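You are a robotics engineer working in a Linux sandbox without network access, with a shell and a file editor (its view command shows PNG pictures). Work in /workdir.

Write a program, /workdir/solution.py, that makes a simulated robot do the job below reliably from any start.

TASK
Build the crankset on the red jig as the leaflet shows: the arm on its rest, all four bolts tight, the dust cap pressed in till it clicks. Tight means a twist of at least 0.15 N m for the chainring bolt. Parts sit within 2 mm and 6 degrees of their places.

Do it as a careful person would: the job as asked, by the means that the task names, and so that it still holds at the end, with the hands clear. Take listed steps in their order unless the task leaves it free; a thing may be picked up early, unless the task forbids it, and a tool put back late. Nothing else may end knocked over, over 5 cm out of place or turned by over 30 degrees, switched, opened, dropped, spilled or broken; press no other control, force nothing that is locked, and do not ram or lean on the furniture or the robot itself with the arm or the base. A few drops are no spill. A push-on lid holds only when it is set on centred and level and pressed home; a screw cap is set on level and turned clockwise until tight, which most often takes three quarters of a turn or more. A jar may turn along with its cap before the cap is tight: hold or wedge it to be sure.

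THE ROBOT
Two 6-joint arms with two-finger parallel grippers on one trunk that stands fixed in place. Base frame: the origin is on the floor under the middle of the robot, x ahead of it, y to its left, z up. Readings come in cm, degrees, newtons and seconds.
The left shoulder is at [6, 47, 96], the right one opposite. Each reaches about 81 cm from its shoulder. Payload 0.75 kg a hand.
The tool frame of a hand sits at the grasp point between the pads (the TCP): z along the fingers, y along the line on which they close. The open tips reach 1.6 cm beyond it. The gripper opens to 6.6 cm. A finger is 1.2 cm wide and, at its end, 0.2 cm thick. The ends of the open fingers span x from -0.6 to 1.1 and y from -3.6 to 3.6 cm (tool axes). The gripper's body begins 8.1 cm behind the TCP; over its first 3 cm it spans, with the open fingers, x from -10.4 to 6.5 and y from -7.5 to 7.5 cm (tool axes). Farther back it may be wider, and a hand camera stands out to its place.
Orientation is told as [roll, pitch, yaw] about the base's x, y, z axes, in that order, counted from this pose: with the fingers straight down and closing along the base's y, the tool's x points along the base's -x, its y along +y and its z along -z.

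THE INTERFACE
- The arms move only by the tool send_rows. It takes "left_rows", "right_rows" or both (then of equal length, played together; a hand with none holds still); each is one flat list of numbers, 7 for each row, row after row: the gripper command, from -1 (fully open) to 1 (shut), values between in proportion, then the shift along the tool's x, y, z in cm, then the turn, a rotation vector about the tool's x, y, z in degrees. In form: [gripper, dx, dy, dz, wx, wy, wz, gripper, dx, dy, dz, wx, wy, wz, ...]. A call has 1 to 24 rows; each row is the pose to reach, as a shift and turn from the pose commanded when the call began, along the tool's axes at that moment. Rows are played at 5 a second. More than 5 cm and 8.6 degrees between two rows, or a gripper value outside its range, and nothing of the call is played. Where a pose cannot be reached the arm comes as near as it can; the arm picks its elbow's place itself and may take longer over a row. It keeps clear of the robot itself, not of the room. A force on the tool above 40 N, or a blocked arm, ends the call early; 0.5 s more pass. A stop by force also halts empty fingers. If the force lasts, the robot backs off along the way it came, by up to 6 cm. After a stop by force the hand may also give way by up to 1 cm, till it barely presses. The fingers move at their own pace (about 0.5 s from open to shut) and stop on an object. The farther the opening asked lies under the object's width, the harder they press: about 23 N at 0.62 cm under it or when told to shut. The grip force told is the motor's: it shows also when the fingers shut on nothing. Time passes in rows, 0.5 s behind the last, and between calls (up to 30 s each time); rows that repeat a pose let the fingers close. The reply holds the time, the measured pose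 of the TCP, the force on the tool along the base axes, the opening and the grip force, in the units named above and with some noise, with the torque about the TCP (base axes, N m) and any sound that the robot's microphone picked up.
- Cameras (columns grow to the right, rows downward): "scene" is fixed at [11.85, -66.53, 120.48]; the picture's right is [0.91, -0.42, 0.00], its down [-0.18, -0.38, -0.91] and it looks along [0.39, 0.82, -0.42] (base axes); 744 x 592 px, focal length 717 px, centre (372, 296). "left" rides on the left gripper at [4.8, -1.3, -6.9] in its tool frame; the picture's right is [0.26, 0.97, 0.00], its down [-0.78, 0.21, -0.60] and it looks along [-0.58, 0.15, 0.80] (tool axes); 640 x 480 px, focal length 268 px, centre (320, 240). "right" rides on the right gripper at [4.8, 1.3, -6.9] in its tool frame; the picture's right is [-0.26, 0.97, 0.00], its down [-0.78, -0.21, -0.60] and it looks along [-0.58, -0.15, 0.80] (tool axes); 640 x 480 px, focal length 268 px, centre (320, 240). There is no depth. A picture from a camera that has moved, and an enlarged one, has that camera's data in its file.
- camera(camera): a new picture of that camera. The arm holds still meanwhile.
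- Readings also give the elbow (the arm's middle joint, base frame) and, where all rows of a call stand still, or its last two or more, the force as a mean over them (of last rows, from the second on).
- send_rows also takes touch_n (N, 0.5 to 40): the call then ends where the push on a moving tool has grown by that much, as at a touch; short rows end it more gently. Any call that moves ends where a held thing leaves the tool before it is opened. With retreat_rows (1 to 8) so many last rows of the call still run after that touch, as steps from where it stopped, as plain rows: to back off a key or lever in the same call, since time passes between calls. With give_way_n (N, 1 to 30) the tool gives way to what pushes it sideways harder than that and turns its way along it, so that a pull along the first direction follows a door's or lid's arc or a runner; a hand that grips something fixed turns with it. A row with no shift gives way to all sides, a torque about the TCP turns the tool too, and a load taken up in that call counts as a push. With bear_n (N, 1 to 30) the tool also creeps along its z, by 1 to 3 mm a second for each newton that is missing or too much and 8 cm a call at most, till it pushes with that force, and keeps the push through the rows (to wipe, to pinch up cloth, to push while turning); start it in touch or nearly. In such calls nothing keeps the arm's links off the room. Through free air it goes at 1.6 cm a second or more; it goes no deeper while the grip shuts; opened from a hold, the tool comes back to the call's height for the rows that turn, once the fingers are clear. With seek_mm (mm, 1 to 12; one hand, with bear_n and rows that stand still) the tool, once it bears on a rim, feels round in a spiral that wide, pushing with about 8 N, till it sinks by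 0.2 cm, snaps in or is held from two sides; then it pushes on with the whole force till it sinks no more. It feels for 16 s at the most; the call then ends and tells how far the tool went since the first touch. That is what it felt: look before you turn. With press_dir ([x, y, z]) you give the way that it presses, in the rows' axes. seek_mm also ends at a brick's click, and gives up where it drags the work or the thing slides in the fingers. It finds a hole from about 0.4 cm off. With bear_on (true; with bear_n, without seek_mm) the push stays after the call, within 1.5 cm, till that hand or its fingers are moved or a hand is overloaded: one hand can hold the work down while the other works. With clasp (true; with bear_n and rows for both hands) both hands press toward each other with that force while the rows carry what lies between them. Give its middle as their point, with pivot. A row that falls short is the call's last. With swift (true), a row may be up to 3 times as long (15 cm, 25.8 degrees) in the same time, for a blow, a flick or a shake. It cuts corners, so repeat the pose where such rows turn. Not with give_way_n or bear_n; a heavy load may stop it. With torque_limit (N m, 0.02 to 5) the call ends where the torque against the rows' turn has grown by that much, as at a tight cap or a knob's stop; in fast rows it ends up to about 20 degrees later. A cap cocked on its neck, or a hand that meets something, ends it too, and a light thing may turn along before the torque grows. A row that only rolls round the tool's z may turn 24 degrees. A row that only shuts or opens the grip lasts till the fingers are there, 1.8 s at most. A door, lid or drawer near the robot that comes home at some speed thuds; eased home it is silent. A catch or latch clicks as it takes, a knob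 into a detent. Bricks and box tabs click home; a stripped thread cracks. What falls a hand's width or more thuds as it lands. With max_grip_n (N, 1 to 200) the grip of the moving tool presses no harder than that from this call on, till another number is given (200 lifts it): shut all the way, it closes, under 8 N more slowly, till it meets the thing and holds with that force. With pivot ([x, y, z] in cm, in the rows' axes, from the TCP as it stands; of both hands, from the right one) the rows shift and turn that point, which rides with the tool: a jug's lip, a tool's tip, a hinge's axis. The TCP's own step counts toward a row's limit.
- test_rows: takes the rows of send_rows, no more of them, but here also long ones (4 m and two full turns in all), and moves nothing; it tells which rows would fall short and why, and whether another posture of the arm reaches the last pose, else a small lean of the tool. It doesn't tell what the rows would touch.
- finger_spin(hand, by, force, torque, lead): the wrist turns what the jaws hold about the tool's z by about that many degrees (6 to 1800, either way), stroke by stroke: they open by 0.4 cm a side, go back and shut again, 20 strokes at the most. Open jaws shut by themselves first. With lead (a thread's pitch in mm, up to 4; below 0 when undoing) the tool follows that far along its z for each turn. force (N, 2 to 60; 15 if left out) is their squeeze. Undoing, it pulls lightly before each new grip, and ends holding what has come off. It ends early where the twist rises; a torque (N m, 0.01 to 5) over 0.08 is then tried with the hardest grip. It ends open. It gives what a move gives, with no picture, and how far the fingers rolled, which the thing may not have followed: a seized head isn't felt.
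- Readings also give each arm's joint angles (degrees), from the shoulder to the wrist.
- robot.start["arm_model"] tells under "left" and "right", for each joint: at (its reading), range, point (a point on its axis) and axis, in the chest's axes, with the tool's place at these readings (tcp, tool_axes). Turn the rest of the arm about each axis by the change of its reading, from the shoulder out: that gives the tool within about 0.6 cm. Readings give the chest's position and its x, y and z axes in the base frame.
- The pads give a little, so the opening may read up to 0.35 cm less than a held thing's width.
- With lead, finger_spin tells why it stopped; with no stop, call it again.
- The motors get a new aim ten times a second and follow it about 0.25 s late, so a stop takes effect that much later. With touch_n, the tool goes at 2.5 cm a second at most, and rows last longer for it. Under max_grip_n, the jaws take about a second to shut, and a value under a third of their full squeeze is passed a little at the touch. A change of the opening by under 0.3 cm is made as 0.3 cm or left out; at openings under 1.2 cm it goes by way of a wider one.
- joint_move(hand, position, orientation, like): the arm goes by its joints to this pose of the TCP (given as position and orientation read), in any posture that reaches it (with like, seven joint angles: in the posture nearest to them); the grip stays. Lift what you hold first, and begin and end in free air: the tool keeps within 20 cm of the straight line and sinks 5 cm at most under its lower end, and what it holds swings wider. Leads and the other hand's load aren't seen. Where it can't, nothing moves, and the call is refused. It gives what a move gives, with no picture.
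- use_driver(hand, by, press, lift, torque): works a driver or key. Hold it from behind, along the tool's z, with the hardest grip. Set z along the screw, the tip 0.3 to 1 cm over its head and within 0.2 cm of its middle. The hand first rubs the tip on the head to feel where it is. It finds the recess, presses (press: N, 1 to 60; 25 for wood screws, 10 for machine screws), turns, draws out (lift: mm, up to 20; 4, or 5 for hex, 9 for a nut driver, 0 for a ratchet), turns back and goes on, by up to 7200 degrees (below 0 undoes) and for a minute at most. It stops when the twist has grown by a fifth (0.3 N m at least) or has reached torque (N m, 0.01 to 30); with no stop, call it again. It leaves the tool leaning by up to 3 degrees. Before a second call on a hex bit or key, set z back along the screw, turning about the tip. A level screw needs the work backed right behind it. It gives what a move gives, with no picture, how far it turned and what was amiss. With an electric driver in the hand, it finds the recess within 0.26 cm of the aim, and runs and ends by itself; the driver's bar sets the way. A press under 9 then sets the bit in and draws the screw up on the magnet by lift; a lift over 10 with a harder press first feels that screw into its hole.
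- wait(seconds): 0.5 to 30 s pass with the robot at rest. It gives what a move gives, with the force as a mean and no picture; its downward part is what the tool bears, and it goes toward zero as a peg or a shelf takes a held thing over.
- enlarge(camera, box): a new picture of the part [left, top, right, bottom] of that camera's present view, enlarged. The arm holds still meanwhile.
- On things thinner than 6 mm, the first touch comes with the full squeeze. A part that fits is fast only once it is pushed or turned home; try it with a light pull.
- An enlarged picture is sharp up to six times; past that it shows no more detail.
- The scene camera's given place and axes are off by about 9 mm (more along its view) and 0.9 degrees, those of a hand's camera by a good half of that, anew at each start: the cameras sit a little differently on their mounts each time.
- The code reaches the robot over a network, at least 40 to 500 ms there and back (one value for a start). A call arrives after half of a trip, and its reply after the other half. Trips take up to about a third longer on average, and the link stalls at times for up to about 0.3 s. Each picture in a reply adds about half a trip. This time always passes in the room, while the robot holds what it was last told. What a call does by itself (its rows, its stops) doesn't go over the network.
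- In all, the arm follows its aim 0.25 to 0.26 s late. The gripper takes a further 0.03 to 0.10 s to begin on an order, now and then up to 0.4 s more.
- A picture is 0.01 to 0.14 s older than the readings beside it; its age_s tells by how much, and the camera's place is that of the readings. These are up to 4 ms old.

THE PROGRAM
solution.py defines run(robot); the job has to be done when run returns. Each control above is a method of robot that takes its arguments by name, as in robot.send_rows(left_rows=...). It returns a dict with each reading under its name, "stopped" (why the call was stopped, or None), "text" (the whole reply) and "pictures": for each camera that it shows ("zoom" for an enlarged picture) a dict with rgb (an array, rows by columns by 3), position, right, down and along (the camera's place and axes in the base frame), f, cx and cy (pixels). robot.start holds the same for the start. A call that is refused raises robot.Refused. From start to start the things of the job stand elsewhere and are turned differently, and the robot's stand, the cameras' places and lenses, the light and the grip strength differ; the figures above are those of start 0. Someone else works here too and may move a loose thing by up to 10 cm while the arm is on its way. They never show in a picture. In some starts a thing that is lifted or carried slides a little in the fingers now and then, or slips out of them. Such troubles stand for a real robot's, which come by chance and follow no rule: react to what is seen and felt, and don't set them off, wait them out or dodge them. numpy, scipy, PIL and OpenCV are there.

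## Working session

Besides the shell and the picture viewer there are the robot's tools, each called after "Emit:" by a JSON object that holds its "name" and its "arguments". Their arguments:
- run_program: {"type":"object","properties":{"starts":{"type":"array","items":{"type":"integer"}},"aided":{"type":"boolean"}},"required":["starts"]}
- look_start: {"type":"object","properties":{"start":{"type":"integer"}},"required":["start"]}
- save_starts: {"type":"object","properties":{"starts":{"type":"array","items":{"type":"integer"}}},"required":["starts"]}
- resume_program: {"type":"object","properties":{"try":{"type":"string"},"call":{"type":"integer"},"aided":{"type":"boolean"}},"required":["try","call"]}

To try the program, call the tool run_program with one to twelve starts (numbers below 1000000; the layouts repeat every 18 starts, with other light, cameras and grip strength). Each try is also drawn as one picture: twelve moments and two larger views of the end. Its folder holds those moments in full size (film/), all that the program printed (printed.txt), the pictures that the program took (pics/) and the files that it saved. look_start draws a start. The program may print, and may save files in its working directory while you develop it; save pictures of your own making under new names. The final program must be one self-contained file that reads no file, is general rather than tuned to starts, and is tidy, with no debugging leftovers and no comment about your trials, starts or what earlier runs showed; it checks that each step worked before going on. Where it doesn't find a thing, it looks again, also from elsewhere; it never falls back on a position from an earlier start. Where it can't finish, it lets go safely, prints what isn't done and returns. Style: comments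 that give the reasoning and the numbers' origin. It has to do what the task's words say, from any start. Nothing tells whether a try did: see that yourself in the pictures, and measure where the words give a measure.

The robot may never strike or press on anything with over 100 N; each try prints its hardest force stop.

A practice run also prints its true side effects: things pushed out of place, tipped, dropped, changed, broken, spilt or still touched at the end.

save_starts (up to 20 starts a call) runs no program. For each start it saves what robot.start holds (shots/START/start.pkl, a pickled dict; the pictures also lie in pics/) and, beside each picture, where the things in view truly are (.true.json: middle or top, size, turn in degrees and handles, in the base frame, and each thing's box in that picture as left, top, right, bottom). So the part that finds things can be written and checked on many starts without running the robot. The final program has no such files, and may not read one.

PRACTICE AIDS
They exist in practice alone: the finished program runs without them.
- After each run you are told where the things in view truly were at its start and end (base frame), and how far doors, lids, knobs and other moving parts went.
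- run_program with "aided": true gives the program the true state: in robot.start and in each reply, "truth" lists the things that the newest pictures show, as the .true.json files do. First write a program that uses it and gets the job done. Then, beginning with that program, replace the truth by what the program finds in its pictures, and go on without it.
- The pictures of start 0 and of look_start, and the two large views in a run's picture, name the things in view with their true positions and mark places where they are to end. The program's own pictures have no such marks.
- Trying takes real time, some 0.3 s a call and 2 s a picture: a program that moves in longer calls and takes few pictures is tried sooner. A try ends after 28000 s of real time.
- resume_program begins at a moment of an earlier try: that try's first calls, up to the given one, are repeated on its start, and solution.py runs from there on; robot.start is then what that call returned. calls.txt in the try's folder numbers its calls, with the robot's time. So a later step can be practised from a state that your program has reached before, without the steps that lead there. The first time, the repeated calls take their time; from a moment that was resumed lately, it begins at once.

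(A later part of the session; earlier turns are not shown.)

```bash
cd /workdir; cat src/e_calib.py src/f_room.py src/g_arm.py
```

```text
# ---------------------------------------------------------------------------------------------
# Calibration.  The hand lies some degrees from where it is read, and its camera sits loosely.
# The fingers' outlines give the camera's seat; a few views of a fixed slab give the joints' zeros.
# ---------------------------------------------------------------------------------------------

OFFSET_SPREAD = np.array([0.15, 0.15, 0.15, 3.0, 3.0, 3.0])
MOUNT_SPREAD = np.array([0.45, 0.45, 0.45, 0.35, 0.35, 0.35])
TABLE_GREEN = np.array([0.93, 1.0, 0.915])  # of the square-rooted picture, in white light


def tints(view):
    """Red against green and green against blue, free of brightness."""
    r, g, b = cv2.split(view.image * view.arm.gains)
    total = r + g + b + 0.15
    return (r - g) / total, (g - b) / total


def balance_colours(view):
    """Take the camera's colour cast out: the greenest sixth of a view from above is the table."""
    pixels = view.image[(finger_cover(view) == 0) & (view.image.max(2) > 0.35)][::7]
    green = pixels[:, 1] ** 2 / (pixels[:, 0] ** 1.6 * pixels[:, 2] ** 0.4 + 1e-3)
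    table = np.median(pixels[green > np.percentile(green, 84)], 0)
    view.arm.gains = (TABLE_GREEN * table[1] / table).astype(np.float32)


def redness(view):
    warm, yellow = tints(view)
    return np.clip(np.minimum(warm - 0.055, 0.45 * warm - yellow) * 40, -1, 1)


def woodness(view):
    warm, yellow = tints(view)
    return np.clip(np.minimum.reduce([warm - 0.005, yellow - 0.04, yellow - 0.6 * warm]) * 60, -1, 1)


def is_green(view):
    warm, yellow = tints(view)
    return ((warm < -0.008) & (yellow > 0.005)).astype(np.uint8)


def is_orange(view):
    warm, yellow = tints(view)
    return (warm > 0.075) & (yellow > 0.065)


def finger_cover(view):
    """1 where a finger (with a margin) hides the room."""
    cover = np.zeros(view.rgb.shape[:2], np.uint8)
    for s in (1, -1):
        corners = [(x, s * (view.width / 2 + out), z) for z, xs, outs in
                   ((1.7, (-0.25, 0.9), (-0.08, 0.35)), (-4.5, (-2.5, 2.3), (0.45, 3.4)))
                   for x in xs for out in outs]
        u = view.project(apply(inv(view.arm.mount), corners)).clip(-20000, 20000)
        cv2.fillConvexPoly(cover, cv2.convexHull(u.astype(np.int32)), 1)
    return cover


def seat_camera(view):
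    """Set the camera's place on the hand from the black fingers' outlines; give their edge points."""
    light = view.image.max(2)
    dark = np.clip((np.percentile(light, 15) * 1.55 - light) * 15, -1, 1).astype(np.float32)
    maps = [cv2.GaussianBlur(dark, (0, 0), blur) for blur in (10, 5, 2)]
    edges, nominal = finger_edges(view.width), inv(nominal_mount(view.arm.side))
    _, n = view.trace(nominal, edges)

    def score(steps, stage):
        m, k = nominal @ from_steps(steps), int(3 * stage)
        u = view.project(edges[:, :3] @ m[:, :3, :3].transpose(0, 2, 1) + m[:, None, :3, 3])
        gap = n * (10, 6, 3)[k]
        return (sample(maps[k], u - gap) - sample(maps[k], u + gap)).mean(1)

    steps = climb(score, (0.45, 0.45, 0.45, 0.2, 0.2, 0.2), 600, 7)
    for reach in (6, 4, 2, 2):
        u, n = view.trace(nominal @ from_steps(steps), edges)
        found, ok = view.nearest_edges(u, n, reach, light)

        def misses(s):
            u = view.project(apply(nominal @ from_steps(s), edges[ok, :3]))
            return np.r_[((u - found[ok]) * n[ok]).sum(1) / max(0.4, reach / 5), s / MOUNT_SPREAD]

        steps = least_squares(misses, steps, loss="cauchy").x
    view.arm.mount = inv(nominal @ from_steps(steps))
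    return view, edges[ok, :3], found[ok], n[ok]


def slab_guess(view, colour, corners, top):
    """Rough pose of a slab from the largest patch of its colour; its long side runs along y."""
    patch = ((colour(view) > 0) & (finger_cover(view) == 0)).astype(np.uint8)
    patch = cv2.morphologyEx(patch, cv2.MORPH_OPEN, np.ones((7, 7), np.uint8))
    count, labels, stats, _ = cv2.connectedComponentsWithStats(patch)
    best = None
    for i in np.flatnonzero(stats[1:, cv2.CC_STAT_AREA] > 500) + 1:
        points = view.on_level(np.argwhere(labels == i)[::5, ::-1], TABLE + top)
        points = points[norm(points - view.camera[:3, 3], axis=1) < 60]
        if len(points) > 100 and (best is None or len(points) > len(best)):
            best = points
    if best is None:
        return None
    middle = np.percentile(best, (2, 98), 0).mean(0)
    return flat(middle[0], middle[1], TABLE, -90) @ shift(-corners[:, 0].mean())


def find_slab(view, colour, shape, corners, top, guess, spread, sway):
    """Match a slab's colour along its rim, then fit its edges.  The camera may sway by `sway`."""
    inside = (colour(view) * (1 - finger_cover(view))).astype(np.float32)
    maps = [cv2.GaussianBlur(inside, (0, 0), blur) for blur in (7, 3, 1.5)]
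    rim = prism(corners, top, top, corners.mean(0), 14, 0.03)
    outward = np.cross(rim[:, 3:], UP)
    wrist = shift(*wrist_of(view.tool))
    spreads = np.array([spread, spread, 0.1 + 0.1 * sway, 1.5 * spread, sway, sway, sway])

    def poses(s):
        zero = np.zeros((len(s), 3))
        return (wrist @ from_steps(np.c_[zero, s[:, 4:]]) @ inv(wrist) @ guess
                @ from_steps(np.c_[s[:, :3], zero[:, :2], s[:, 3]]))

    def score(s, stage):
        k, m = int(3 * stage), inv(view.camera) @ poses(s)
        gap = outward * (1.2, 0.7, 0.4)[k]
        points = np.vstack([rim[:, :3] - gap, rim[:, :3] + gap, rim[:, :3] + gap - top * UP])
        u = view.project(points @ m[:, :3, :3].transpose(0, 2, 1) + m[:, None, :3, 3])
        v = sample(maps[k], u, cv2.BORDER_CONSTANT).reshape(len(s), 3, -1)
        return (v[:, 0] - np.minimum(v[:, 1], v[:, 2])).mean(1) - 0.004 * ((s / spreads) ** 2).sum(1)

    pose = poses(climb(score, spreads, 700, 9)[None])[0]
    loose = np.array([0.3, 0.3, 0.3, 0.8, 0.8, 0.8]) * min(1, 0.3 + sway)
    return find(view, shape, pose, loose, 4 * loose, 700)


def calibrate(arm, fingers, fits, pose):
    """Joint zeros, camera seat and the slab's level pose that explain all the edge points."""
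    nominal = nominal_mount(arm.side)
    start = np.r_[arm.offsets, to_steps(inv(nominal) @ arm.mount), pose[:3, 3], yaw_of(pose)]

    def misses(x, sigma):
        mount, slab = nominal @ from_steps(x[6:12]), flat(*x[12:])
        arm.set_offsets(x[:6])
        view, points, found, n = fingers
        out = [((view.project(apply(inv(mount), points)) - found) * n).sum(1) / 0.5]
        for view, points, found, n in (f.sights[0] for f in fits):
            m = inv(view.tool @ mount) @ slab
            out.append(((view.project(apply(m, points)) - found) * n).sum(1) / sigma)
        # The robust loss must not discount the priors, so each is given in many small shares.
        priors = np.r_[x[:6] / OFFSET_SPREAD, x[6:12] / MOUNT_SPREAD, (x[14] - TABLE) / 0.3]
        return np.concatenate(out + [np.tile(priors / 3, 40)])

    for sigma in (20, 3, 0.7):
        start = least_squares(misses, start, loss="cauchy", args=(sigma,), max_nfev=25).x
    arm.mount = nominal @ from_steps(start[6:12])
    left = misses(start, 1.0)[len(fingers[1]):]
    parts = np.split(left, np.cumsum([len(f.sights[0][1]) for f in fits]))[:-1]
    return flat(*start[12:]), [float(np.median(np.abs(p))) for p in parts]


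# ---------------------------------------------------------------------------------------------
# Keeping clear.  The room is a list of upright blocks, the hand a list of balls.
# ---------------------------------------------------------------------------------------------

TABLE_BLOCK = np.array([(50, 0, 0, 80, 120, 0, 0, TABLE)], float)
# Each group begins with its slab.  The leaflet stands behind the jig, leaning back.
JIG_BLOCKS = np.array([(6.4, 0, 0, 12.6, 6.2, 0, 0, PLATE_TOP), (0, 27, 0, 22, 8, 0, 0, 22)]
                      + [pillar(*d) for d in JIG_DRUMS])

# The ring board: origin midway between the rings, which lie on two rails.
RING_STAND, RING_SPACING = 2.9, 18.4
RING_BOARD_BLOCKS = np.array([(-0.7, 0, 0, 18.5, 10, 0, 0, BOARD_TOP), (-0.7, 0, 0, 17, 5.5, 0, 0, 2.55)])

# The places on the crank board.  The hex key stands in a holder, its handle across the board;
# it counts as a wall, since the hand comes down from above.
CRANK_STAND = shift(-10.45, 4.6, 2.5)
SPACER_PEGS = [shift(x, -3.6, 2.7) for x in (-2.1, 1.9, 5.9, 9.9)]
BOLT_CUPS = [shift(x, y, 2.0) for x in (-14.1, -10.1) for y in (-7.8, -3.6)]
BOARD_BLOCKS = np.array([(0, 0, 0, 16, 10, 0, 0, BOARD_TOP), pillar(13, 5.5, 1.4, 0, 6.0),
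                         (13, 5.5, 90, 3.7, 0, 1.2, 0, 13.7),
                         pillar(-10.45, 4.6, 1.6, 0, 2.5), pillar(4.0, 4.6, 1.2, 0, 3.7)]
                        + [pillar(*p[:2, 3], 0.65, 0, 2.65) for p in SPACER_PEGS]
                        + [pillar(*p[:2, 3], 1.0, 0, 3.1) for p in BOLT_CUPS])

# Balls (x, y, z, radius) in the tool frame, with some margin except at the fingers' ends.
# A finger's y counts from its inner face.
FINGER_BALLS = np.array([(0.1, 0.15, 1.25, 0.3), (0.55, 0.15, 1.25, 0.3), (0.0, 0.4, 0.5, 0.5),
                         (0.65, 0.4, 0.5, 0.5), (0.2, 0.7, -0.6, 1.0), (0.0, 1.3, -2.3, 1.7),
                         (-0.3, 1.8, -4.5, 2.4)])
BODY_BALLS = np.array([(-0.8, y, -7.9, 2.9) for y in (-6.5, -3.3, 0, 3.3, 6.5)]
                      + [(5.3, y, -7.7, 2.0) for y in (-1.4, 1.4)]
                      + [(-8.3, 0, -10.3, 3.6), (-1, 0, -12, 3.8), (0, 0, -16, 3.8), (0, 0, -20, 4)])


def hand_balls(opening):
    finger = FINGER_BALLS + (0, opening / 2, 0, 0)
    return np.vstack([finger, finger * (1, -1, 1, 1), BODY_BALLS])


def placed(pose, blocks):
    """The blocks of a thing that stands at this pose."""
    middles = apply(pose, np.c_[blocks[:, :2], np.zeros(len(blocks))])
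    return np.c_[middles[:, :2], blocks[:, 2] + yaw_of(pose), blocks[:, 3:6],
                 blocks[:, 6:] + middles[:, 2:]]


def corners_of(block):
    """Points that span a block."""
    x, y, yaw, half_x, half_y, radius, bottom, top = block
    rim = polar(1, np.arange(22.5, 360, 45))
    rim = 1.08 * radius * rim + np.sign(rim) * (half_x, half_y, 0)
    return np.vstack([apply(flat(x, y, z, yaw), rim) for z in (bottom, top)])


def within(block, points):
    """Which points lie over or under a block."""
    at = from_steps(np.pad(np.reshape(points, (-1, 3))[:, :2], ((0, 0), (0, 4))))
    return clearance([(*block[:6], -1, 1)], np.zeros((1, 4)), at) < 0


def underside(blocks):
    """Points (as balls) on the lower rims of a thing's blocks."""
    points = [apply(flat(x, y, bottom, yaw), polar(radius, np.arange(0, 360, 45)) + (along, 0, 0))
              for x, y, yaw, half, _, radius, bottom, _ in blocks
              for along in np.linspace(-half, half, int(half) + 1)]
    return np.pad(np.vstack(points), ((0, 0), (0, 1)))


def clearance(blocks, balls, poses):
    """The least gap between the blocks and the balls, for each pose of the balls' frame."""
    poses = np.asarray(poses, np.float32)
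    p = balls[:, :3].astype(np.float32) @ np.swapaxes(poses[..., :3, :3], -1, -2)
    p += poses[..., None, :3, 3]
    least = np.full(p.shape[:-1], np.inf, np.float32)
    low, high = p.reshape(-1, 3).min(0), p.reshape(-1, 3).max(0)
    for x, y, yaw, half_x, half_y, radius, bottom, top in blocks:
        if norm(np.clip((x, y), low[:2], high[:2]) - (x, y)) > half_x + half_y + radius + 7:
            continue  # too far off to matter
        local = np.abs((p[..., :2] - (x, y)) @ turn(2, yaw)[:2, :2]) - (half_x, half_y)
        side = norm(local.clip(0), axis=-1) + local.max(-1).clip(None, 0) - radius
        height = np.maximum(p[..., 2] - top, bottom - p[..., 2])
        gap = np.hypot(side.clip(0), height.clip(0)) + np.maximum(side, height).clip(None, 0)
        least = np.minimum(least, gap)
    return (least - balls[:, 3]).min(-1)


# ---------------------------------------------------------------------------------------------
# Moving.  Each soft joint stops short of its command by an angle that depends on the way it
# last ran (friction), so commands lead the wanted angle by that much; the leads are learned.
# ---------------------------------------------------------------------------------------------

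FULL_STRETCH = 60.3  # of 60.6 from shoulder to wrist
PLAY = np.array([0.16, 0.96, 0.5, 0.15, 0.18, 0.18])  # half the friction band of each joint
STILL = np.array([0.02, 0.02, 0.03, 0.05, 0.04, 0.1])  # smaller steps are not worth making
FINE_JOINTS = [1, 3, 4, 5]
STIFFNESS = np.array([43, 265, 227, 10.4, 37, 10.4])  # N m a radian, measured under load
TIP = np.array([0.32, 0.0, 1.6])  # midway between the fingers' ends, in the tool frame


class Mishap(Exception):
    """A step went wrong and may be tried again."""


class Unreachable(Mishap):
    """A step cannot be done from where things are."""


class Arm(Model):
    def __init__(self, robot, side):
        super().__init__(side)
        self.robot = robot
        self.bias, self.opening, self.learned = np.zeros(3), 6.6, np.zeros(6)
        self.heard_click = False
        self.bend = 1  # the wrist is bent down; -1 while it is bent up, for the hex key
        self.table_rise = 0.0  # how much higher than thought this arm has felt the table
        self.take(robot.start)
        self.aim = self.reading
        self.load = self.held = None  # the part in the fingers, and its pose in the tool frame

    def take(self, reply):
        self.reply = reply
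        self.heard_click |= any(word in str(reply.get("heard")) for word in ("click", "snap"))
        self.reading = read_pose(reply, self.side)
        self.width = reply[self.side + "_width"]
        self.q = backward(self.shoulder, shift(*self.bias) @ self.reading)

    @property
    def tool(self):
        return self.true_pose(self.q)

    def strain(self, tools):
        """How awkward each pose is; infinite where it, or 3 cm over it, is out of reach.

        A nearly straight arm or wrist is close to a singularity, where it moves inexactly.
        """
        _, _, elbow, roll, pitch, spin = np.moveaxis(self.joints_for(tools), -1, 0)
        pitch = pitch * self.bend
        out = wrist_of(tools) - self.base
        stretch = np.maximum(norm(out, axis=-1), norm(out + 3 * UP, axis=-1))
        cost = (((stretch - 54).clip(0) / 3) ** 2 + ((32 - pitch).clip(0) / 10) ** 2
                + (roll / 70) ** 2 + (spin / 110) ** 2)
        return np.where((stretch < FULL_STRETCH - 0.2) & (pitch > 13) & (pitch < 120) & (elbow < 168)
                        & (np.abs(roll) < 85) & (np.abs(spin) < 160), cost, np.inf)

    def bearing(self, point):
        return np.degrees(np.arctan2(point[1] - self.base[1], point[0] - self.base[0]))

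    def slack(self, q):
        """The command under which each joint rests amid its friction band: weight pulls it down."""
        reach = norm((wrist_of(forward(self.shoulder, q)) - self.shoulder)[:2])
        return q + self.learned + np.array([0, -0.025 * reach, -0.5, 0, 0.08, 0])

    def view_from(self, picture):
        """A picture's data tell the hand's pose without the readings' small steady error."""
        view = View(self, picture)
        error = forward(self.shoulder, view.q)[:3, 3] - self.reading[:3, 3] - self.bias
        self.bias = self.bias + (0.15 if self.bias.any() else 1) * error.clip(-0.1, 0.1)
        self.q = view.q
        return view

    def look(self):
        view = self.view_from(self.robot.camera(camera=self.side)["pictures"][self.side])
        self.lens = view.f, view.centre
        return view

    def zoom(self, points, most=6.0):
        """An enlarged picture that just holds these points."""
        f, centre = self.lens
        p = apply(inv(self.tool @ self.mount), np.reshape(points, (-1, 3)))
        u = centre + f * p[:, :2] / np.maximum(p[:, 2:], 1.0)
        size = np.array([640, 480])
        half = size * np.clip((np.ptp(u, axis=0) / size).max(), 1 / most, 1) / 2
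        middle = np.clip((u.min(0) + u.max(0)) / 2, half, size - half)
        box = [int(round(x)) for x in (*(middle - half), *(middle + half))]
        return self.view_from(self.robot.enlarge(camera=self.side, box=box)["pictures"]["zoom"])

    def anchor(self, tool=None):
        """Rows count from a command that is never told; an absolute move makes it known."""
        q = self.slack(self.q if tool is None else self.joints_for(tool))
        aim, mirror = forward(self.shoulder, q), 1 if self.side == "right" else -1
        like = np.insert(q * (mirror, 1, 1, mirror, 1, mirror), 2, 0)  # as the readings count them
        angles = Rotation.from_matrix((aim @ FINGERS_DOWN)[:3, :3]).as_euler("xyz", degrees=True)
        try:
            self.take(self.robot.joint_move(hand=self.side, position=aim[:3, 3].tolist(),
                                            orientation=angles.tolist(), like=like.tolist()))
        except self.robot.Refused as refusal:
            dbg("REFUSED", refusal)  # DEV
            return  # the command as reckoned stays good to some millimetres
        self.aim = aim

    def send(self, aims, openings=None, **options):
        """Play commanded poses, one to a row or more if it is long, in as few calls as can be."""
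        rows, longest = [(self.aim, self.opening)], 3 if options.get("swift") else 1
        for aim, opening in zip(aims, openings or [self.opening] * len(aims)):
            last, step = rows[-1][0], to_steps(inv(rows[-1][0]) @ aim)
            count = int(max(norm(step[:3]) / 4.9, norm(step[3:]) / 8.5) / longest) + 1
            rows += [(last @ from_steps(step * (i + 1) / count), opening) for i in range(count)]
        for first in range(1, len(rows), 24):
            part = rows[first:first + 24]
            numbers = [[np.clip(1 - opening / 3.3, -1, 1), *to_steps(inv(self.aim) @ pose)]
                       for pose, opening in part]
            self.take(self.robot.send_rows(**{self.side + "_rows": np.ravel(numbers).tolist()},
                                           **options))
            self.aim, self.opening = part[-1]
            if self.reply["stopped"]:
                self.aim = forward(self.shoulder, self.slack(self.q))  # it stays where it is
                raise Mishap(f"the {self.side} arm stopped: {self.reply['stopped']}")

    def between(self, start, end, pace):
        """Poses from start to end, `pace` cm or 2.4 times as many degrees apart at most."""
        move = end[:3, 3] - start[:3, 3]
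        spin = to_steps(inv(start) @ end)[3:]
        count = max(norm(move) / pace, norm(spin) / min(7.4, 2.4 * pace))
        # The last steps are short, so that the lagging arm cuts no corner and does not overshoot.
        times = np.arange(1, np.ceil(count) + 1) / max(np.ceil(count), 1) if count > 1 else [1.0]
        if norm(move) > 1.5 and pace > 1:
            times = np.r_[times[:-1], 1 - 0.4 / len(times), 1 - 0.12 / len(times), 1]
        poses = [shift(*(t * move)) @ start @ from_steps(np.r_[0, 0, 0, t * spin]) for t in times]
        for i, pose in enumerate(poses):
            out = wrist_of(pose) - self.base
            poses[i] = shift(*(out * min(0, FULL_STRETCH / norm(out) - 1))) @ pose
        return poses

    def route(self, targets, pace, start=None):
        poses, here = [], self.tool if start is None else start
        for target in targets:
            qa, qb = self.joints_for(here), self.joints_for(target)
            if abs(qa[5] - qb[5]) > 140:  # the short way round might pass the wrist's stop
                middle = self.true_pose((qa + qb) / 2)
                middle[:3, 3] = (here[:3, 3] + target[:3, 3]) / 2
                poses, here = poses + self.between(here, middle, pace), middle
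            poses, here = poses + self.between(here, target, pace), target
        return poses

    def commands(self, poses):
        """Commands that lead each joint by its friction, and the way in which each ran last."""
        aims, turning_point, way = [], self.q.copy(), np.zeros(6)
        for pose in poses:
            q = self.joints_for(pose)
            step = q - turning_point
            runs = (np.abs(step) > STILL) | (step * way > 0)
            way = np.where(runs, np.sign(step), way)
            turning_point = np.where(runs, q, turning_point)
            aims.append(forward(self.shoulder, self.slack(q) + way * PLAY))
        return aims, way

    def go(self, *targets, pace=3.6, opening=None, free=True):
        """Straight lines through the targets.  In free air, what is missed is learned."""
        before, poses = self.q, self.route(targets, pace)
        aims, way = self.commands(poses)
        self.opening = self.opening if opening is None else opening
        self.send(aims)
        if free:
            wanted = self.joints_for(poses[-1])
            ran = (way != 0) & (np.abs(wanted - before) > 0.3)
            self.learned = self.learned + 0.3 * ran * np.clip(wanted - self.q, -1.5, 1.5)
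            self.robot.notes.append(("go", self.side, before, wanted, self.q, way, backward(self.shoulder, self.aim), self.reply["time"], self.load and self.load.kind.name))  # DEV

    def travel(self, blocks, *targets, opening=None):
        """Up, over and down to the first target, just high enough for the hand and its load."""
        balls = hand_balls(max(self.width, opening or 0))
        if self.load:
            bulk = underside(self.load.kind.blocks)
            balls = np.vstack([balls, np.c_[apply(self.held, bulk[:, :3]), bulk[:, 3]]])
        ends = self.tool, targets[0]
        margin = min(1.5, clearance(blocks, balls, ends).max())
        for level in TABLE + np.arange(2, 24, 1.5):
            corners = [raised(end, level - end[2, 3]) if end[2, 3] < level else end for end in ends]
            crossing = corners[:1] + self.route(corners[1:], 1.5, corners[0])
            if clearance(blocks, balls, crossing).min() >= margin:
                break
        # The arm trails its command and cuts corners, so it goes a little higher on a long way.
        extra = min(1.5, 0.15 * norm(ends[0][:2, 3] - ends[1][:2, 3]))
        corners = [raised(end, level + extra - end[2, 3]) for end in ends if end[2, 3] < level + extra]
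        self.go(*corners, *targets, opening=opening)

    def fine_step(self, point, miss):
        """Joint steps that shift `point` (tool frame) and turn the heading by `miss`.

        The waist and the elbow stay put: their long levers make their steps too coarse.
        """
        tool, slopes, step = self.tool, [], np.zeros(6)
        for joint in FINE_JOINTS:
            other = self.true_pose(self.q + 0.01 * np.eye(6)[joint])
            slopes.append(self.miss(other, point, tool) / 0.01)
        step[FINE_JOINTS] = np.linalg.solve(np.array(slopes).T, miss)
        return step

    def miss(self, target, point, tool=None):
        """The shift of `point` and the turn about the upright that lead to the target."""
        tool = self.tool if tool is None else tool
        return np.r_[apply(target, point) - apply(tool, point), to_steps(target @ inv(tool))[5]]

    def settle(self, target, tolerance):
        """Trim the fingers' ends onto a target; tolerance: (sideways, upright)."""
        tapper, miss = Tapper(self, target, TIP), self.miss(target, TIP)
        for _ in range(4):
            if norm(miss[:2]) < tolerance[0] and abs(miss[2]) < tolerance[1]:
                break
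            miss = tapper.tap(0.2, 0.0)
            tapper.deepen(-0.7 * miss[2])
        return miss

    def grip(self, opening, **options):
        self.opening = opening
        self.send([self.aim], **options)

    def relax(self):
        """Stop pressing: command each joint to where it is."""
        self.send([forward(self.shoulder, self.slack(self.q))])

    def bear_down(self, force):
        """Push straight down with the fingers' ends, then let up.

        Each joint is bent by just its share of the force; a command that merely lay deeper would
        push sideways as well.  A friction of up to 8 N fades while the push lasts.
        """
        q, tip = self.q, apply(self.tool, TIP)
        levers = np.array([(tip - apply(self.true_pose(q + step), TIP))[2]
                           for step in 0.01 * np.eye(6)]) / np.radians(0.01) / 100
        bend = np.degrees(force * levers / STIFFNESS) + PLAY * np.clip(levers / 0.05, -1, 1)
        self.send([forward(self.shoulder, self.slack(q) + share * bend)
                   for share in (0.2, 0.4, 0.55, 0.7, 0.85, 1, 1, 1, 1, 1, 0.6, 0.3, 0)])

    def viewpoint(self, blocks, point, distance, swing=0.0, lean=0.0):
        """A pose that points at `point`, as near as may be to this distance, swing and lean."""
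        wishes = [(distance + back, swing + aside, more) for back in (0, 3, 7, 12)
                  for aside in range(-45, 46, 15) for more in LEANS]
        poses = np.array([reach_to(point, self.bearing(point) + s, k, d) for d, s, k in wishes])
        cost = 0.3 * self.strain(poses) + (((wishes - np.array([distance, swing, lean]))
                                            / (3, 25, 15)) ** 2).sum(1)
        cost[clearance(blocks, hand_balls(self.opening), poses) < 1.2] = np.inf
        if not np.isfinite(cost.min()):
            raise Unreachable(f"the {self.side} hand cannot look there")
        return poses[np.argmin(cost)]


def reach_to(point, heading, lean, back=0.0):
    """The tool pose with the fingers' ends at `point`, or `back` short of it."""
    return shift(*point) @ tool_axes(heading, lean) @ shift(*(-TIP - back * UP))


def raised(pose, height):
    return shift(0, 0, height) @ pose


class Tapper:
    """Sets a held part down again and again.  Each move lands some 0.5 mm off at random, more
    than most fits allow, so the mean miss is trimmed away and a lucky tap goes in."""

    def __init__(self, arm, target, point):
        self.arm, self.point, self.target, self.count = arm, point, target, 0
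        self.command = arm.slack(arm.q + arm.fine_step(point, arm.miss(target, point)))
        self.down = arm.fine_step(point, [0, 0, -1, 0])
        self.last = arm.slack(arm.q)

    def aim_at(self, target):
        self.command = self.command + self.arm.fine_step(
            self.point, self.arm.miss(target, self.point, self.target))
        self.target = target

    def level(self, depth, way, command=None):
        command = self.command if command is None else command
        return command + depth * self.down + way * PLAY[1] * np.eye(6)[1]

    def deepen(self, depth):
        self.command = self.command + depth * self.down

    def play(self, commands):
        self.arm.send([forward(self.arm.shoulder, c) for c in commands])
        return self.arm.miss(self.target, self.point)

    def land(self):
        """Come down onto a surface near the target, with some 3 N, and let up at once.

        The last of the way is the shoulder's alone, so that a stopped hand does not creep.
        """
        sink = np.degrees(1 / norm((self.target[:3, 3] - self.arm.base)[:2])) * np.eye(6)[1]
        rows = [self.level(-0.4, 1) + depth * sink for depth in (0, 0.3, 0.55, 0.8, 0.8)]
        return self.play([self.level(-0.8, 1)] + rows + [self.level(-0.4, 0) + 0.4 * sink])

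    def tap(self, lift, press):
        """Up by `lift`, over, and down till `press` under the target; gives what is missing."""
        rows = [self.level(-lift, -1, self.last)] * (self.count > 0) + [self.level(-lift, -1)]
        miss = self.play(rows + [self.level(depth, 1) for depth in (-lift / 2, min(press, 0.05), press)])
        self.last, self.count = self.command, self.count + 1
        gain = max(0.35, 0.9 / self.count)
        self.command = self.command + self.arm.fine_step(self.point, miss * (gain, gain, 0, gain))
        dbg("     tap", turn(2, -self.arm.q[0])[:3, :3] @ miss[:3] * 10, miss[3])  # DEV
        return miss
```

```bash
cd /workdir; cat src/h_survey.py src/i_handle.py
```

```text
# ---------------------------------------------------------------------------------------------
# Finding the jig, the boards and the parts.
# ---------------------------------------------------------------------------------------------

# Views for calibration, in the slab's frame: (point, distance, swing, lean).  They turn each
# wrist joint well both ways.
JIG_SIGHTS = (((5, 0, 1), 16, 0, 8), ((1, 0, 4), 7, 45, 0), ((1, 0, 4), 7, -45, 0),
              ((0, 0, 4), 6, 0, 25))
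BOARD_SIGHTS = (((0, 0, 2), 22, -25, 10), ((-9, -3, 2), 12, 20, 0), ((6, -5, 2), 14, -45, 0),
                ((-4, -4, 2), 13, -20, 28))
TABLE_GRID = np.stack(np.meshgrid(np.arange(15.0, 85), np.arange(-65.0, 75), TABLE), -1)[:, :, 0]
GOOD_SHARE = 0.5  # a part in plain view shows 0.7 to 0.95 of its edges, anything else under 0.4


def specks(view, blocks):
    """Pixels of small things on the table or the boards, the most striking first.

    On a top view of the picture, a small thing has edges in all directions, unlike a board's rim
    or a shadow; the weaker direction is its score.  What the blocks hide is left out.
    """
    hidden = finger_cover(view)
    for points in map(corners_of, blocks):
        if apply(inv(view.camera), points)[:, 2].min() > 1:
            outline = cv2.convexHull(view.pixels(points).clip(-9999, 9999).astype(np.int32))
            cv2.fillConvexPoly(hidden, outline, 1)
    eye, line = view.camera[:3, 3], np.arange(-36, 36, 0.15)
    grid = np.stack(np.meshgrid(line + eye[0], line + eye[1], TABLE + 1), -1)[:, :, 0]
    u = view.pixels(grid)
    clear = 1 - cv2.dilate(hidden, np.ones((5, 5), np.uint8)).astype(np.float32)
    seen = ((sample(clear, u, cv2.BORDER_CONSTANT) > 0.99) & ((grid - eye) @ view.camera[:3, 2] > 3)
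            & (norm(grid - eye, axis=-1) < 1.8 * (eye[2] - TABLE))).astype(np.float32)
    top = sample(view.image, u)
    top /= cv2.GaussianBlur(top.mean(2) + 0.05, (0, 0), 10)[..., None]
    gx, gy = (cv2.Sobel(top, -1, *k, scale=1 / 8) * cv2.erode(seen, None)[..., None]
              for k in ((1, 0), (0, 1)))
    xx, xy, yy = (cv2.GaussianBlur(a.sum(2), (0, 0), 3.5) for a in (gx * gx, gx * gy, gy * gy))
    score = np.sqrt(np.maximum((xx + yy) / 2 - np.hypot((xx - yy) / 2, xy), 0))
    score += 0.2 * cv2.GaussianBlur(sample(is_orange(view).astype(np.float32), u) * seen, (0, 0), 6)
    peaks = (score == cv2.dilate(score, np.ones((15, 15), np.uint8))) & (seen > 0) & (score > 0.04)
    return u[peaks][np.argsort(-score[peaks])]


def match(view, kind, guess, radius):
    """The best fit of a part that lies about level within `radius` of a guess, turned any way."""
    if kind.small:
        yaws, spread = np.arange(0, kind.period, 20), (0.08, 0.08, 0.07, 0.1, 0.1, 8)
    else:
        yaws, spread = np.arange(0, kind.period, 4), (0.2, 0.2, 0.2, 0.5, 1.5, 2)
    spread = np.array(spread) * (1, 1, 1, 1, 1, 0.001 if kind.round else 1)
    poses = scan(view, kind.shape, guess, radius, yaws, 5 if kind.period == 360 else 3)
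    return max((find(view, kind.shape, pose, spread) for pose in poses), key=lambda f: f.share)


class Part:
    def __init__(self, kind, pose):
        self.kind, self.pose, self.lost = kind, pose, False


class Finder:
    """The two arms, and what is known of the room."""

    def __init__(self, robot):
        self.robot = robot
        self.left, self.right = self.arms = Arm(robot, "left"), Arm(robot, "right")
        self.slabs, self.fixtures, self.parts = TABLE_BLOCK, np.zeros((0, 8)), []
        self.bare = np.zeros(TABLE_GRID.shape[:2], np.uint8)

    def furnish(self, pose, blocks):
        self.slabs = np.vstack([self.slabs, placed(pose, blocks[:1])])
        self.fixtures = np.vstack([self.fixtures, placed(pose, blocks[1:])])

    def things(self, without=None):
        """The blocks of all that stands on the slabs, but for parts in hand and one more."""
        skip = (without, self.left.load, self.right.load)
        return np.vstack([self.fixtures] + [placed(p.pose, p.kind.blocks) for p in self.parts
                                            if p not in skip and not p.lost])

    def room(self, without=None):
        return np.vstack([self.slabs, self.things(without)])

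    def ground(self, point):
        return max(slab[7] for slab in self.slabs if within(slab, point)[0] or slab[7] == TABLE)

    def park(self, arm):
        """Fold an arm away before its own shoulder, out of the other's reach."""
        home = reach_to(np.array([29.0, 1.06 * arm.shoulder[1], TABLE + 22]), 0, 0)
        if norm(arm.tool[:3, 3] - home[:3, 3]) > 3:
            arm.travel(self.room(), home)

    def use(self, arm):
        self.park(self.right if arm is self.left else self.left)

    def look_from(self, arm, point, distance, swing=0.0):
        """The camera sees a wide band across the point that the fingers aim at, 14 cm deep."""
        self.use(arm)
        arm.opening = 6.6
        arm.travel(self.room(), arm.viewpoint(self.room(), point, distance, swing))
        return arm.look()

    def learn_arm(self, arm, colour, shape, corners, top, blocks, sights):
        """Calibrate an arm on a slab, and enter that slab; gives its pose."""
        view = arm.view_from(self.robot.start["pictures"][arm.side])
        arm.lens = view.f, view.centre
        fingers = seat_camera(view)
        balance_colours(view)
        for station in (None, (38, 0.3), (38, 0.7), (38, 0.0), (48, 0.4)):
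            arm.set_offsets(np.zeros(6))
            if station:
                view = self.look_from(arm, (station[0], station[1] * arm.shoulder[1], TABLE), 28)
            pose, fits = slab_guess(view, colour, corners, top), []
            if pose is None:
                continue
            for sight, loose in zip((None,) + sights, [(4, 2.5), (1.5, 1)] + [(0.5, 0.4)] * 3):
                if sight:
                    room = np.vstack([self.room(), placed(pose, blocks)])
                    arm.travel(room, arm.viewpoint(room, apply(pose, sight[0]), *sight[1:]))
                    view = arm.look()
                fits.append(find_slab(view, colour, shape, corners, top, pose, *loose))
                if fits[-1].share < 0.15:
                    break
                pose, misses = calibrate(arm, fingers, fits, pose)
            else:
                dbg(arm.side, arm.offsets, pose[:3, 3], round(yaw_of(pose), 1), np.array(misses), np.array([f.share for f in fits]))  # DEV
                if np.median(misses) < 1.0:  # pixels
                    arm.set_level(TABLE - pose[2, 3])
                    pose = flat(*pose[:2, 3], TABLE, yaw_of(pose))
                    self.furnish(pose, blocks)
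                    return pose
        raise Mishap(f"the {arm.side} hand's camera finds no board to go by")

    def sight(self, arm, part, radius):
        """Fit a part that is within `radius` of where it is thought to be."""
        kind, guess = part.kind, part.pose
        if kind.small:
            view = arm.zoom(ball(apply(guess, kind.middle), kind.size + radius))
            found = match(view, kind, guess, radius)
        else:
            view = arm.look()
            found = find(view, kind.shape, guess, (radius / 2, radius / 2, 0.15, 0.5, 1.5, 3 * radius),
                         count=900)
        show("sight", view, (kind.shape, found.pose))  # DEV
        dbg("  sight", kind.name, found.share, to_steps(inv(guess) @ found.pose))  # DEV
        return found

    def map_table(self, view):
        green = sample(is_green(view) & (1 - finger_cover(view)), view.pixels(TABLE_GRID),
                       cv2.BORDER_CONSTANT)
        self.bare |= green & (norm(TABLE_GRID - view.camera[:3, 3], axis=-1) < 50)

    def small_parts(self, view, kinds, zone):
        """Enlarge the specks of a view that lie in a zone; yields the new parts of these kinds."""
        pixels = specks(view, self.things())
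        for pixel in pixels[within(zone, view.on_level(pixels, TABLE + 1))][:7]:
            # The speck may lie on any slab that its ray meets.
            places = [(*view.on_level(pixel, z + 0.6)[:2], z) for z in np.unique(self.slabs[:, 7])]
            places = [p for p in places if abs(self.ground(p) - p[2]) < 0.01] or places
            if clearance(self.things(), np.array([(0, 0, 0.6, 0)]), shift(*places[0])) < 0.3:
                continue
            zoom = view.arm.zoom(np.vstack([ball(p + 0.6 * UP, 2.3) for p in places]))
            found, form = max(((match(zoom, form, shift(*p), 1.0), form) for p in places
                               for kind in kinds for form in kind.forms), key=lambda x: x[0].share)
            show("speck", zoom, (form.shape, found.pose))  # DEV
            dbg("  speck", form.name, form is form.upright, found.share, found.seen, found.pose[:3, 3])  # DEV
            if found.share > GOOD_SHARE and found.seen > 50:
                x, y, z = found.pose[:3, 3]
                level = min(places, key=lambda p: abs(p[2] - z))[2]
                yield Part(form, flat(x, y, level, yaw_of(found.pose)))

    def large_part(self, view, kind, guess, radius):
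        """A ring or the crank near a guess: on its stand, or else on a board or the table."""
        for z in (guess[2, 3], TABLE + BOARD_TOP, TABLE):
            found = match(view, kind, raised(guess, z - guess[2, 3]), radius)
            show("large", view, (kind.shape, found.pose))  # DEV
            dbg("  large", kind.name, found.share, found.seen, found.pose[:3, 3], yaw_of(found.pose))  # DEV
            if found.share > GOOD_SHARE and found.seen > 100:
                return Part(kind, found.pose)
        return None

    def search(self, part, radius=13.0):
        """Look for a part from ever other sides, about where it last was."""
        kind, last = part.kind.upright, apply(part.pose, part.kind.middle) * (1, 1, 0) + TABLE * UP
        arms = sorted(self.arms, key=lambda arm: norm(last - arm.base))
        for back, swing in ((2, 0), (-7, 0), (11, 0), (2, 45), (2, -45)):
            for arm in [arm for arm in arms if norm(last - arm.base) < 80]:
                try:
                    view = self.look_from(arm, last - polar(back, arm.bearing(last) + swing), 18, swing)
                except Unreachable:
                    continue
                if kind.small:
                    found = next(self.small_parts(view, [kind], pillar(*last[:2], radius, 0, 0)), None)
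                else:
                    found = self.large_part(view, kind, part.pose, radius)
                if found:
                    part.kind, part.pose, part.lost = found.kind, found.pose, False
                    return
        raise Unreachable(f"the {kind.name} is nowhere to be seen")


# ---------------------------------------------------------------------------------------------
# Handling parts: choosing a grasp, taking a part, and setting it down.
# ---------------------------------------------------------------------------------------------

GAP = 1.2  # the fingers open this much wider than the part
PADS = shift(0.32, 0, 1.2)  # where the pads bear, in the tool frame
DETOUR = 2.5  # what setting a part down on the way costs, next to the grasps' awkwardness


def transfers(kind, here, there):
    """The cost of each grasp from here to there, for each turn that leaves the part the same."""
    steps = range(0, len(HEADINGS), kind.period // HEADING_STEP)
    return here[..., None, :, :] + np.stack([np.roll(there, -k, -2) for k in steps], -3)


def cheapest(kind, here, there):
    return transfers(kind, here, there).min((-3, -2, -1))


class Handler(Finder):
    def grasp_costs(self, arm, part, poses, gap=GAP):
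        """What each of a part's grasps costs, with the part at this pose or at each of these."""
        kind = part.kind
        tools = poses[..., None, None, :, :] @ kind.grasps[kind.taken]
        cost = arm.strain(tools) + (LEANS / 30) ** 2
        ok = np.isfinite(cost)
        if ok.any():
            room, balls = self.room(part), hand_balls(kind.width + gap)
            ends = balls[:, 2] > 0
            body = clearance(room, balls[~ends], tools[ok])
            clear = np.minimum(body, clearance(room, balls[ends], tools[ok]) + 0.1) > 0
            cost[ok] += np.where(clear, 2 * (1 - body).clip(0) ** 2, np.inf)
        table = np.full(poses.shape[:-2] + kind.grasps.shape[:2], np.inf)
        table[..., kind.taken, :] = cost
        return table

    def plan(self, arm, part, goal):
        """The best grasp for a transfer, and the goal turned as that grasp needs it."""
        kind = part.kind
        total = transfers(kind, *(self.grasp_costs(arm, part, pose) for pose in (part.pose, goal)))
        k, i, j = np.unravel_index(np.argmin(total), total.shape)
        if not np.isfinite(total[k, i, j]):
            raise Mishap(f"the {kind.name} cannot be reached")
        dbg("  plan", arm.side, total[k, i, j], "lean", LEANS[j])  # DEV
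        return kind.grasps[i, j], goal @ turn(2, k * kind.period)

    def spots(self, part, arms):
        """Poses on bare table that suit these arms, and what their want of room costs."""
        kind = part.kind
        bare = cv2.morphologyEx(self.bare, cv2.MORPH_CLOSE, np.ones((5, 5), np.uint8))
        rim = cv2.distanceTransform(np.pad(bare, 1), cv2.DIST_L2, 5)[1:-1, 1:-1]
        places = TABLE_GRID[::2, ::2][rim[::2, ::2] > 2.5]
        far = np.max([np.abs(norm((places - arm.base)[:, :2], axis=1) - 45) for arm in arms], 0)
        places, far = places[far < 27], far[far < 27]
        yaws = np.arange(0, 360, 15) if kind.period == 360 else [0]
        poses = np.array([flat(*p, yaw) @ shift(-kind.middle[0]) for p in places for yaw in yaws])
        if not len(poses):
            raise Unreachable("no bare place on the table has been seen")
        outline = underside(kind.blocks) + (0, 0, 0.5, 0)
        cells = (outline[:, :2] @ poses[:, :2, :2].transpose(0, 2, 1) + poses[:, None, :2, 3]
                 - TABLE_GRID[0, 0, :2])
        free = np.minimum(clearance(self.room(part)[1:], outline, poses),
                          sample(rim, cells, cv2.BORDER_CONSTANT).min(1) - 0.5)
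        cost = np.where(free > 0.7, 0.3 * (3.5 - free).clip(0) ** 2, np.inf)
        best = np.argsort(np.repeat(far, len(yaws)) + 2 * cost)[:1400 // kind.taken.sum()]
        return poses[best], cost[best]

    def bring_in_reach(self, part, goal):
        """Only the left arm reaches the jig.  Where it cannot well take the part there in one
        grasp, either arm first moves the part to a better place on the table."""
        kind, left = part.kind, self.left
        there = self.grasp_costs(left, part, goal)
        direct = cheapest(kind, self.grasp_costs(left, part, part.pose), there)
        if direct < there.min() + DETOUR + 1:
            return
        spots, cost = self.spots(part, self.arms)
        onward = cost + cheapest(kind, self.grasp_costs(left, part, spots), there) + DETOUR
        totals = np.array([onward + cheapest(kind, self.grasp_costs(arm, part, part.pose),
                                             self.grasp_costs(arm, part, spots)) for arm in self.arms])
        k, i = np.unravel_index(np.argmin(totals), totals.shape)
        dbg("  direct", direct, "relay", totals[k, i], self.arms[k].side, spots[i][:3, 3], yaw_of(spots[i]))  # DEV
        if totals[k, i] < direct:
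            self.move(self.arms[k], part, spots[i])
        elif not np.isfinite(direct):
            raise Unreachable(f"the {kind.name} cannot be brought to its place")

    def stand_up(self, part):
        """A lying part is taken leaning to one side and put down leaning to the other.  Where the
        hand cannot lean that way, it first lays the part down in a better direction."""
        kind, options = part.kind, []
        for arm in self.arms:
            spots, cost = self.spots(part, [arm])
            here, laid = (self.grasp_costs(arm, part, poses) for poses in (part.pose, spots))
            stood = spots[:, None] @ kind.stood
            there = (self.grasp_costs(arm, part, stood) + cost[:, None, None, None]
                     + 3 * np.linspace(0, 1, len(kind.stood))[:, None, None] ** 2)
            direct = cheapest(kind, here, there)
            i, j = np.unravel_index(np.argmin(direct), direct.shape)
            options.append((direct[i, j], arm, stood[i, j], spots[i]))
            turned = cheapest(kind, here, laid) + cheapest(kind, laid, there.min((0, 1))) + cost
            options.append((turned.min() + DETOUR, arm, spots[np.argmin(turned)], None))
        cost, arm, goal, standing = min(options, key=lambda option: option[0])
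        dbg("  stand up", [round(o[0], 1) for o in options], goal[:3, 3])  # DEV
        if not np.isfinite(cost):
            raise Unreachable(f"the lying {kind.name} cannot be stood up")
        self.move(arm, part, goal)
        if standing is not None:
            part.kind, part.pose = kind.upright, standing

    def move(self, arm, part, goal):
        self.set_down(arm, self.pick(arm, part, goal))

    def look_at_load(self, arm, view):
        """Fit the part in the fingers; it may have slid along the pads and swung between them."""
        kind, pads = arm.load.kind, inv(arm.held) @ PADS
        spin, best = 0.01 if kind.round else 1.0, None
        for slide, swing in ((0.1, 2), (0.4, 9)):
            rock = 7 if kind is SPACER else 0.3 + 0.3 * swing  # a spacer is held along two lines
            found = find(view, about(kind.shape, pads), view.tool @ PADS,
                         (slide, 0.03 + 0.2 * slide, slide, rock, swing, spin), count=400 + 100 * swing)
            dbg("  load", found.share, to_steps(inv(view.tool @ PADS) @ found.pose))  # DEV
            if best is None or found.share > best.share + 0.08:
                best = found
            if best.share > 0.65:
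                break
        arm.held = inv(view.tool) @ best.pose @ inv(pads)
        show("load", view, (kind.shape, view.tool @ arm.held))  # DEV

    def holds(self, arm, kind):
        """The pads give a little, and a bolt's head has flats."""
        return -0.45 < arm.width - kind.width < 0.25

    def pick(self, arm, part, goal):
        """Take a part so that it can be set at `goal`; gives the goal as the grasp needs it turned."""
        kind = part.kind
        self.use(arm)
        grasp, _ = self.plan(arm, part, goal)
        arm.travel(self.room(), raised(part.pose @ grasp, 3.5), opening=kind.width + GAP)
        found = self.sight(arm, part, 1.2)
        if found.share < GOOD_SHARE:
            part.lost = True
            raise Mishap(f"the {kind.name} is not where it was")
        part.pose = raised(found.pose, part.pose[2, 3] - found.pose[2, 3])
        grasp, goal = self.plan(arm, part, goal)
        target = found.pose @ grasp
        arm.go(raised(target, 3.0), raised(target, 1.5), target, pace=2.5)
        miss = arm.settle(target, (0.2, kind.depth_tolerance))
        arm.grip(0)
        dbg("  gripped", miss, "width", arm.width, arm.reply[arm.side + "_grip_force"])  # DEV
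        if not self.holds(arm, kind):
            raise Mishap(f"the {kind.name} is not in the fingers")
        held = inv(arm.tool) @ found.pose
        arm.load, arm.held = part, shift(0, (inv(grasp) - held)[1, 3], 0) @ held
        arm.go(raised(target, 1.0), raised(target, 2.2), pace=1.2, free=False)
        return goal

    def let_go(self, arm):
        """Open the fingers and rise clear."""
        part, start = arm.load, arm.tool
        part.pose, arm.load = start @ arm.held, None
        arm.grip(part.kind.width + GAP)
        arm.go(raised(start, 1.2), raised(start, 3.0), pace=1.5, free=False)

    def view_of_load(self, arm, *more):
        """A picture of the part in the fingers and of these points, as large as they allow."""
        kind = arm.load.kind
        if not self.holds(arm, kind):
            raise Mishap(f"the {kind.name} has slipped from the fingers")
        if not kind.small:
            return arm.look()
        middle = apply(arm.tool @ arm.held, kind.middle)
        return arm.zoom(np.vstack([ball(middle, kind.size + 0.3), *more]))

    def set_down(self, arm, goal):
        """Put the part in the fingers on the table."""
        part = arm.load
        arm.travel(self.room(), raised(goal @ inv(arm.held), 1.5 + arm.table_rise))
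        self.look_at_load(arm, self.view_of_load(arm))
        tapper = Tapper(arm, raised(goal @ inv(arm.held), arm.table_rise), arm.held[:3, 3])
        for _ in range(4):
            depth = tapper.land()[2]
            dbg("  down", depth, arm.table_rise, arm.reply[arm.side + "_contact_force"])  # DEV
            if depth < 0.2:
                break
            tapper.aim_at(raised(tapper.target, -depth))  # it has met nothing yet
        if part.kind.small and part.kind is part.kind.upright:
            arm.table_rise = np.clip((arm.tool @ arm.held - goal)[2, 3], -0.5, 0.6)
        self.let_go(arm)
        part.pose = flat(*part.pose[:2, 3], goal[2, 3], yaw_of(part.pose))

    def insert(self, arm, goal, entry, landmark, place, aside=(0, 0, 0)):
        """Bring the part in the fingers into a close fit that begins `entry` over its seat `goal`.

        The part and a landmark (a shape at `place`) are measured in one picture, taken with the
        part a little `aside` where it would hide the landmark.  Gives the Tapper that got it in.
        """
        kind, seat = arm.load.kind, goal
        for attempt, short in enumerate((0.04, 0.08, 0.0, 0.04, 0.12, -0.04)):
            hover = shift(*aside) @ raised(seat, entry + 1.0) @ inv(arm.held)
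            if attempt:
                arm.go(raised(arm.tool, 1.0), hover, pace=1.0, free=False)
            else:
                arm.travel(self.room(), raised(hover, 1.5), hover)
            view = self.view_of_load(arm, ball(raised(seat, entry)[:3, 3], kind.size + 0.4))
            self.look_at_load(arm, view)
            found = find(view, landmark, place, (0.08, 0.08, 0.05, 0.1, 0.1, 0.3))
            show("mark", view, (kind.shape, view.tool @ arm.held), (landmark, found.pose))  # DEV
            dbg("  mark", found.share, to_steps(inv(place) @ found.pose), "tilt", tilt_of(view.tool @ arm.held))  # DEV
            seat = flat(*found.pose[:3, 3], yaw_of(found.pose)) @ inv(place) @ goal
            # Under load the hand creeps outward, so the aim is a little short, and it is varied.
            mouth = shift(*polar(-short, arm.q[0], entry)) @ seat
            if kind.round:
                mouth = flat(*mouth[:3, 3], yaw_of(arm.tool @ arm.held))
            if any(aside) or tilt_of(arm.tool @ arm.held) > 1:
                arm.go(raised(mouth, 0.8) @ inv(arm.held), pace=1.0)
            tapper = Tapper(arm, mouth @ inv(arm.held), arm.held[:3, 3])
            for _ in range(5):
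                depth = tapper.tap(0.3, 0.4)[2]
                if depth > 0.15:
                    return tapper
                if depth < -0.12:  # it has not come down yet
                    tapper.deepen(-depth)
        raise Mishap(f"the {kind.name} does not go in")
```

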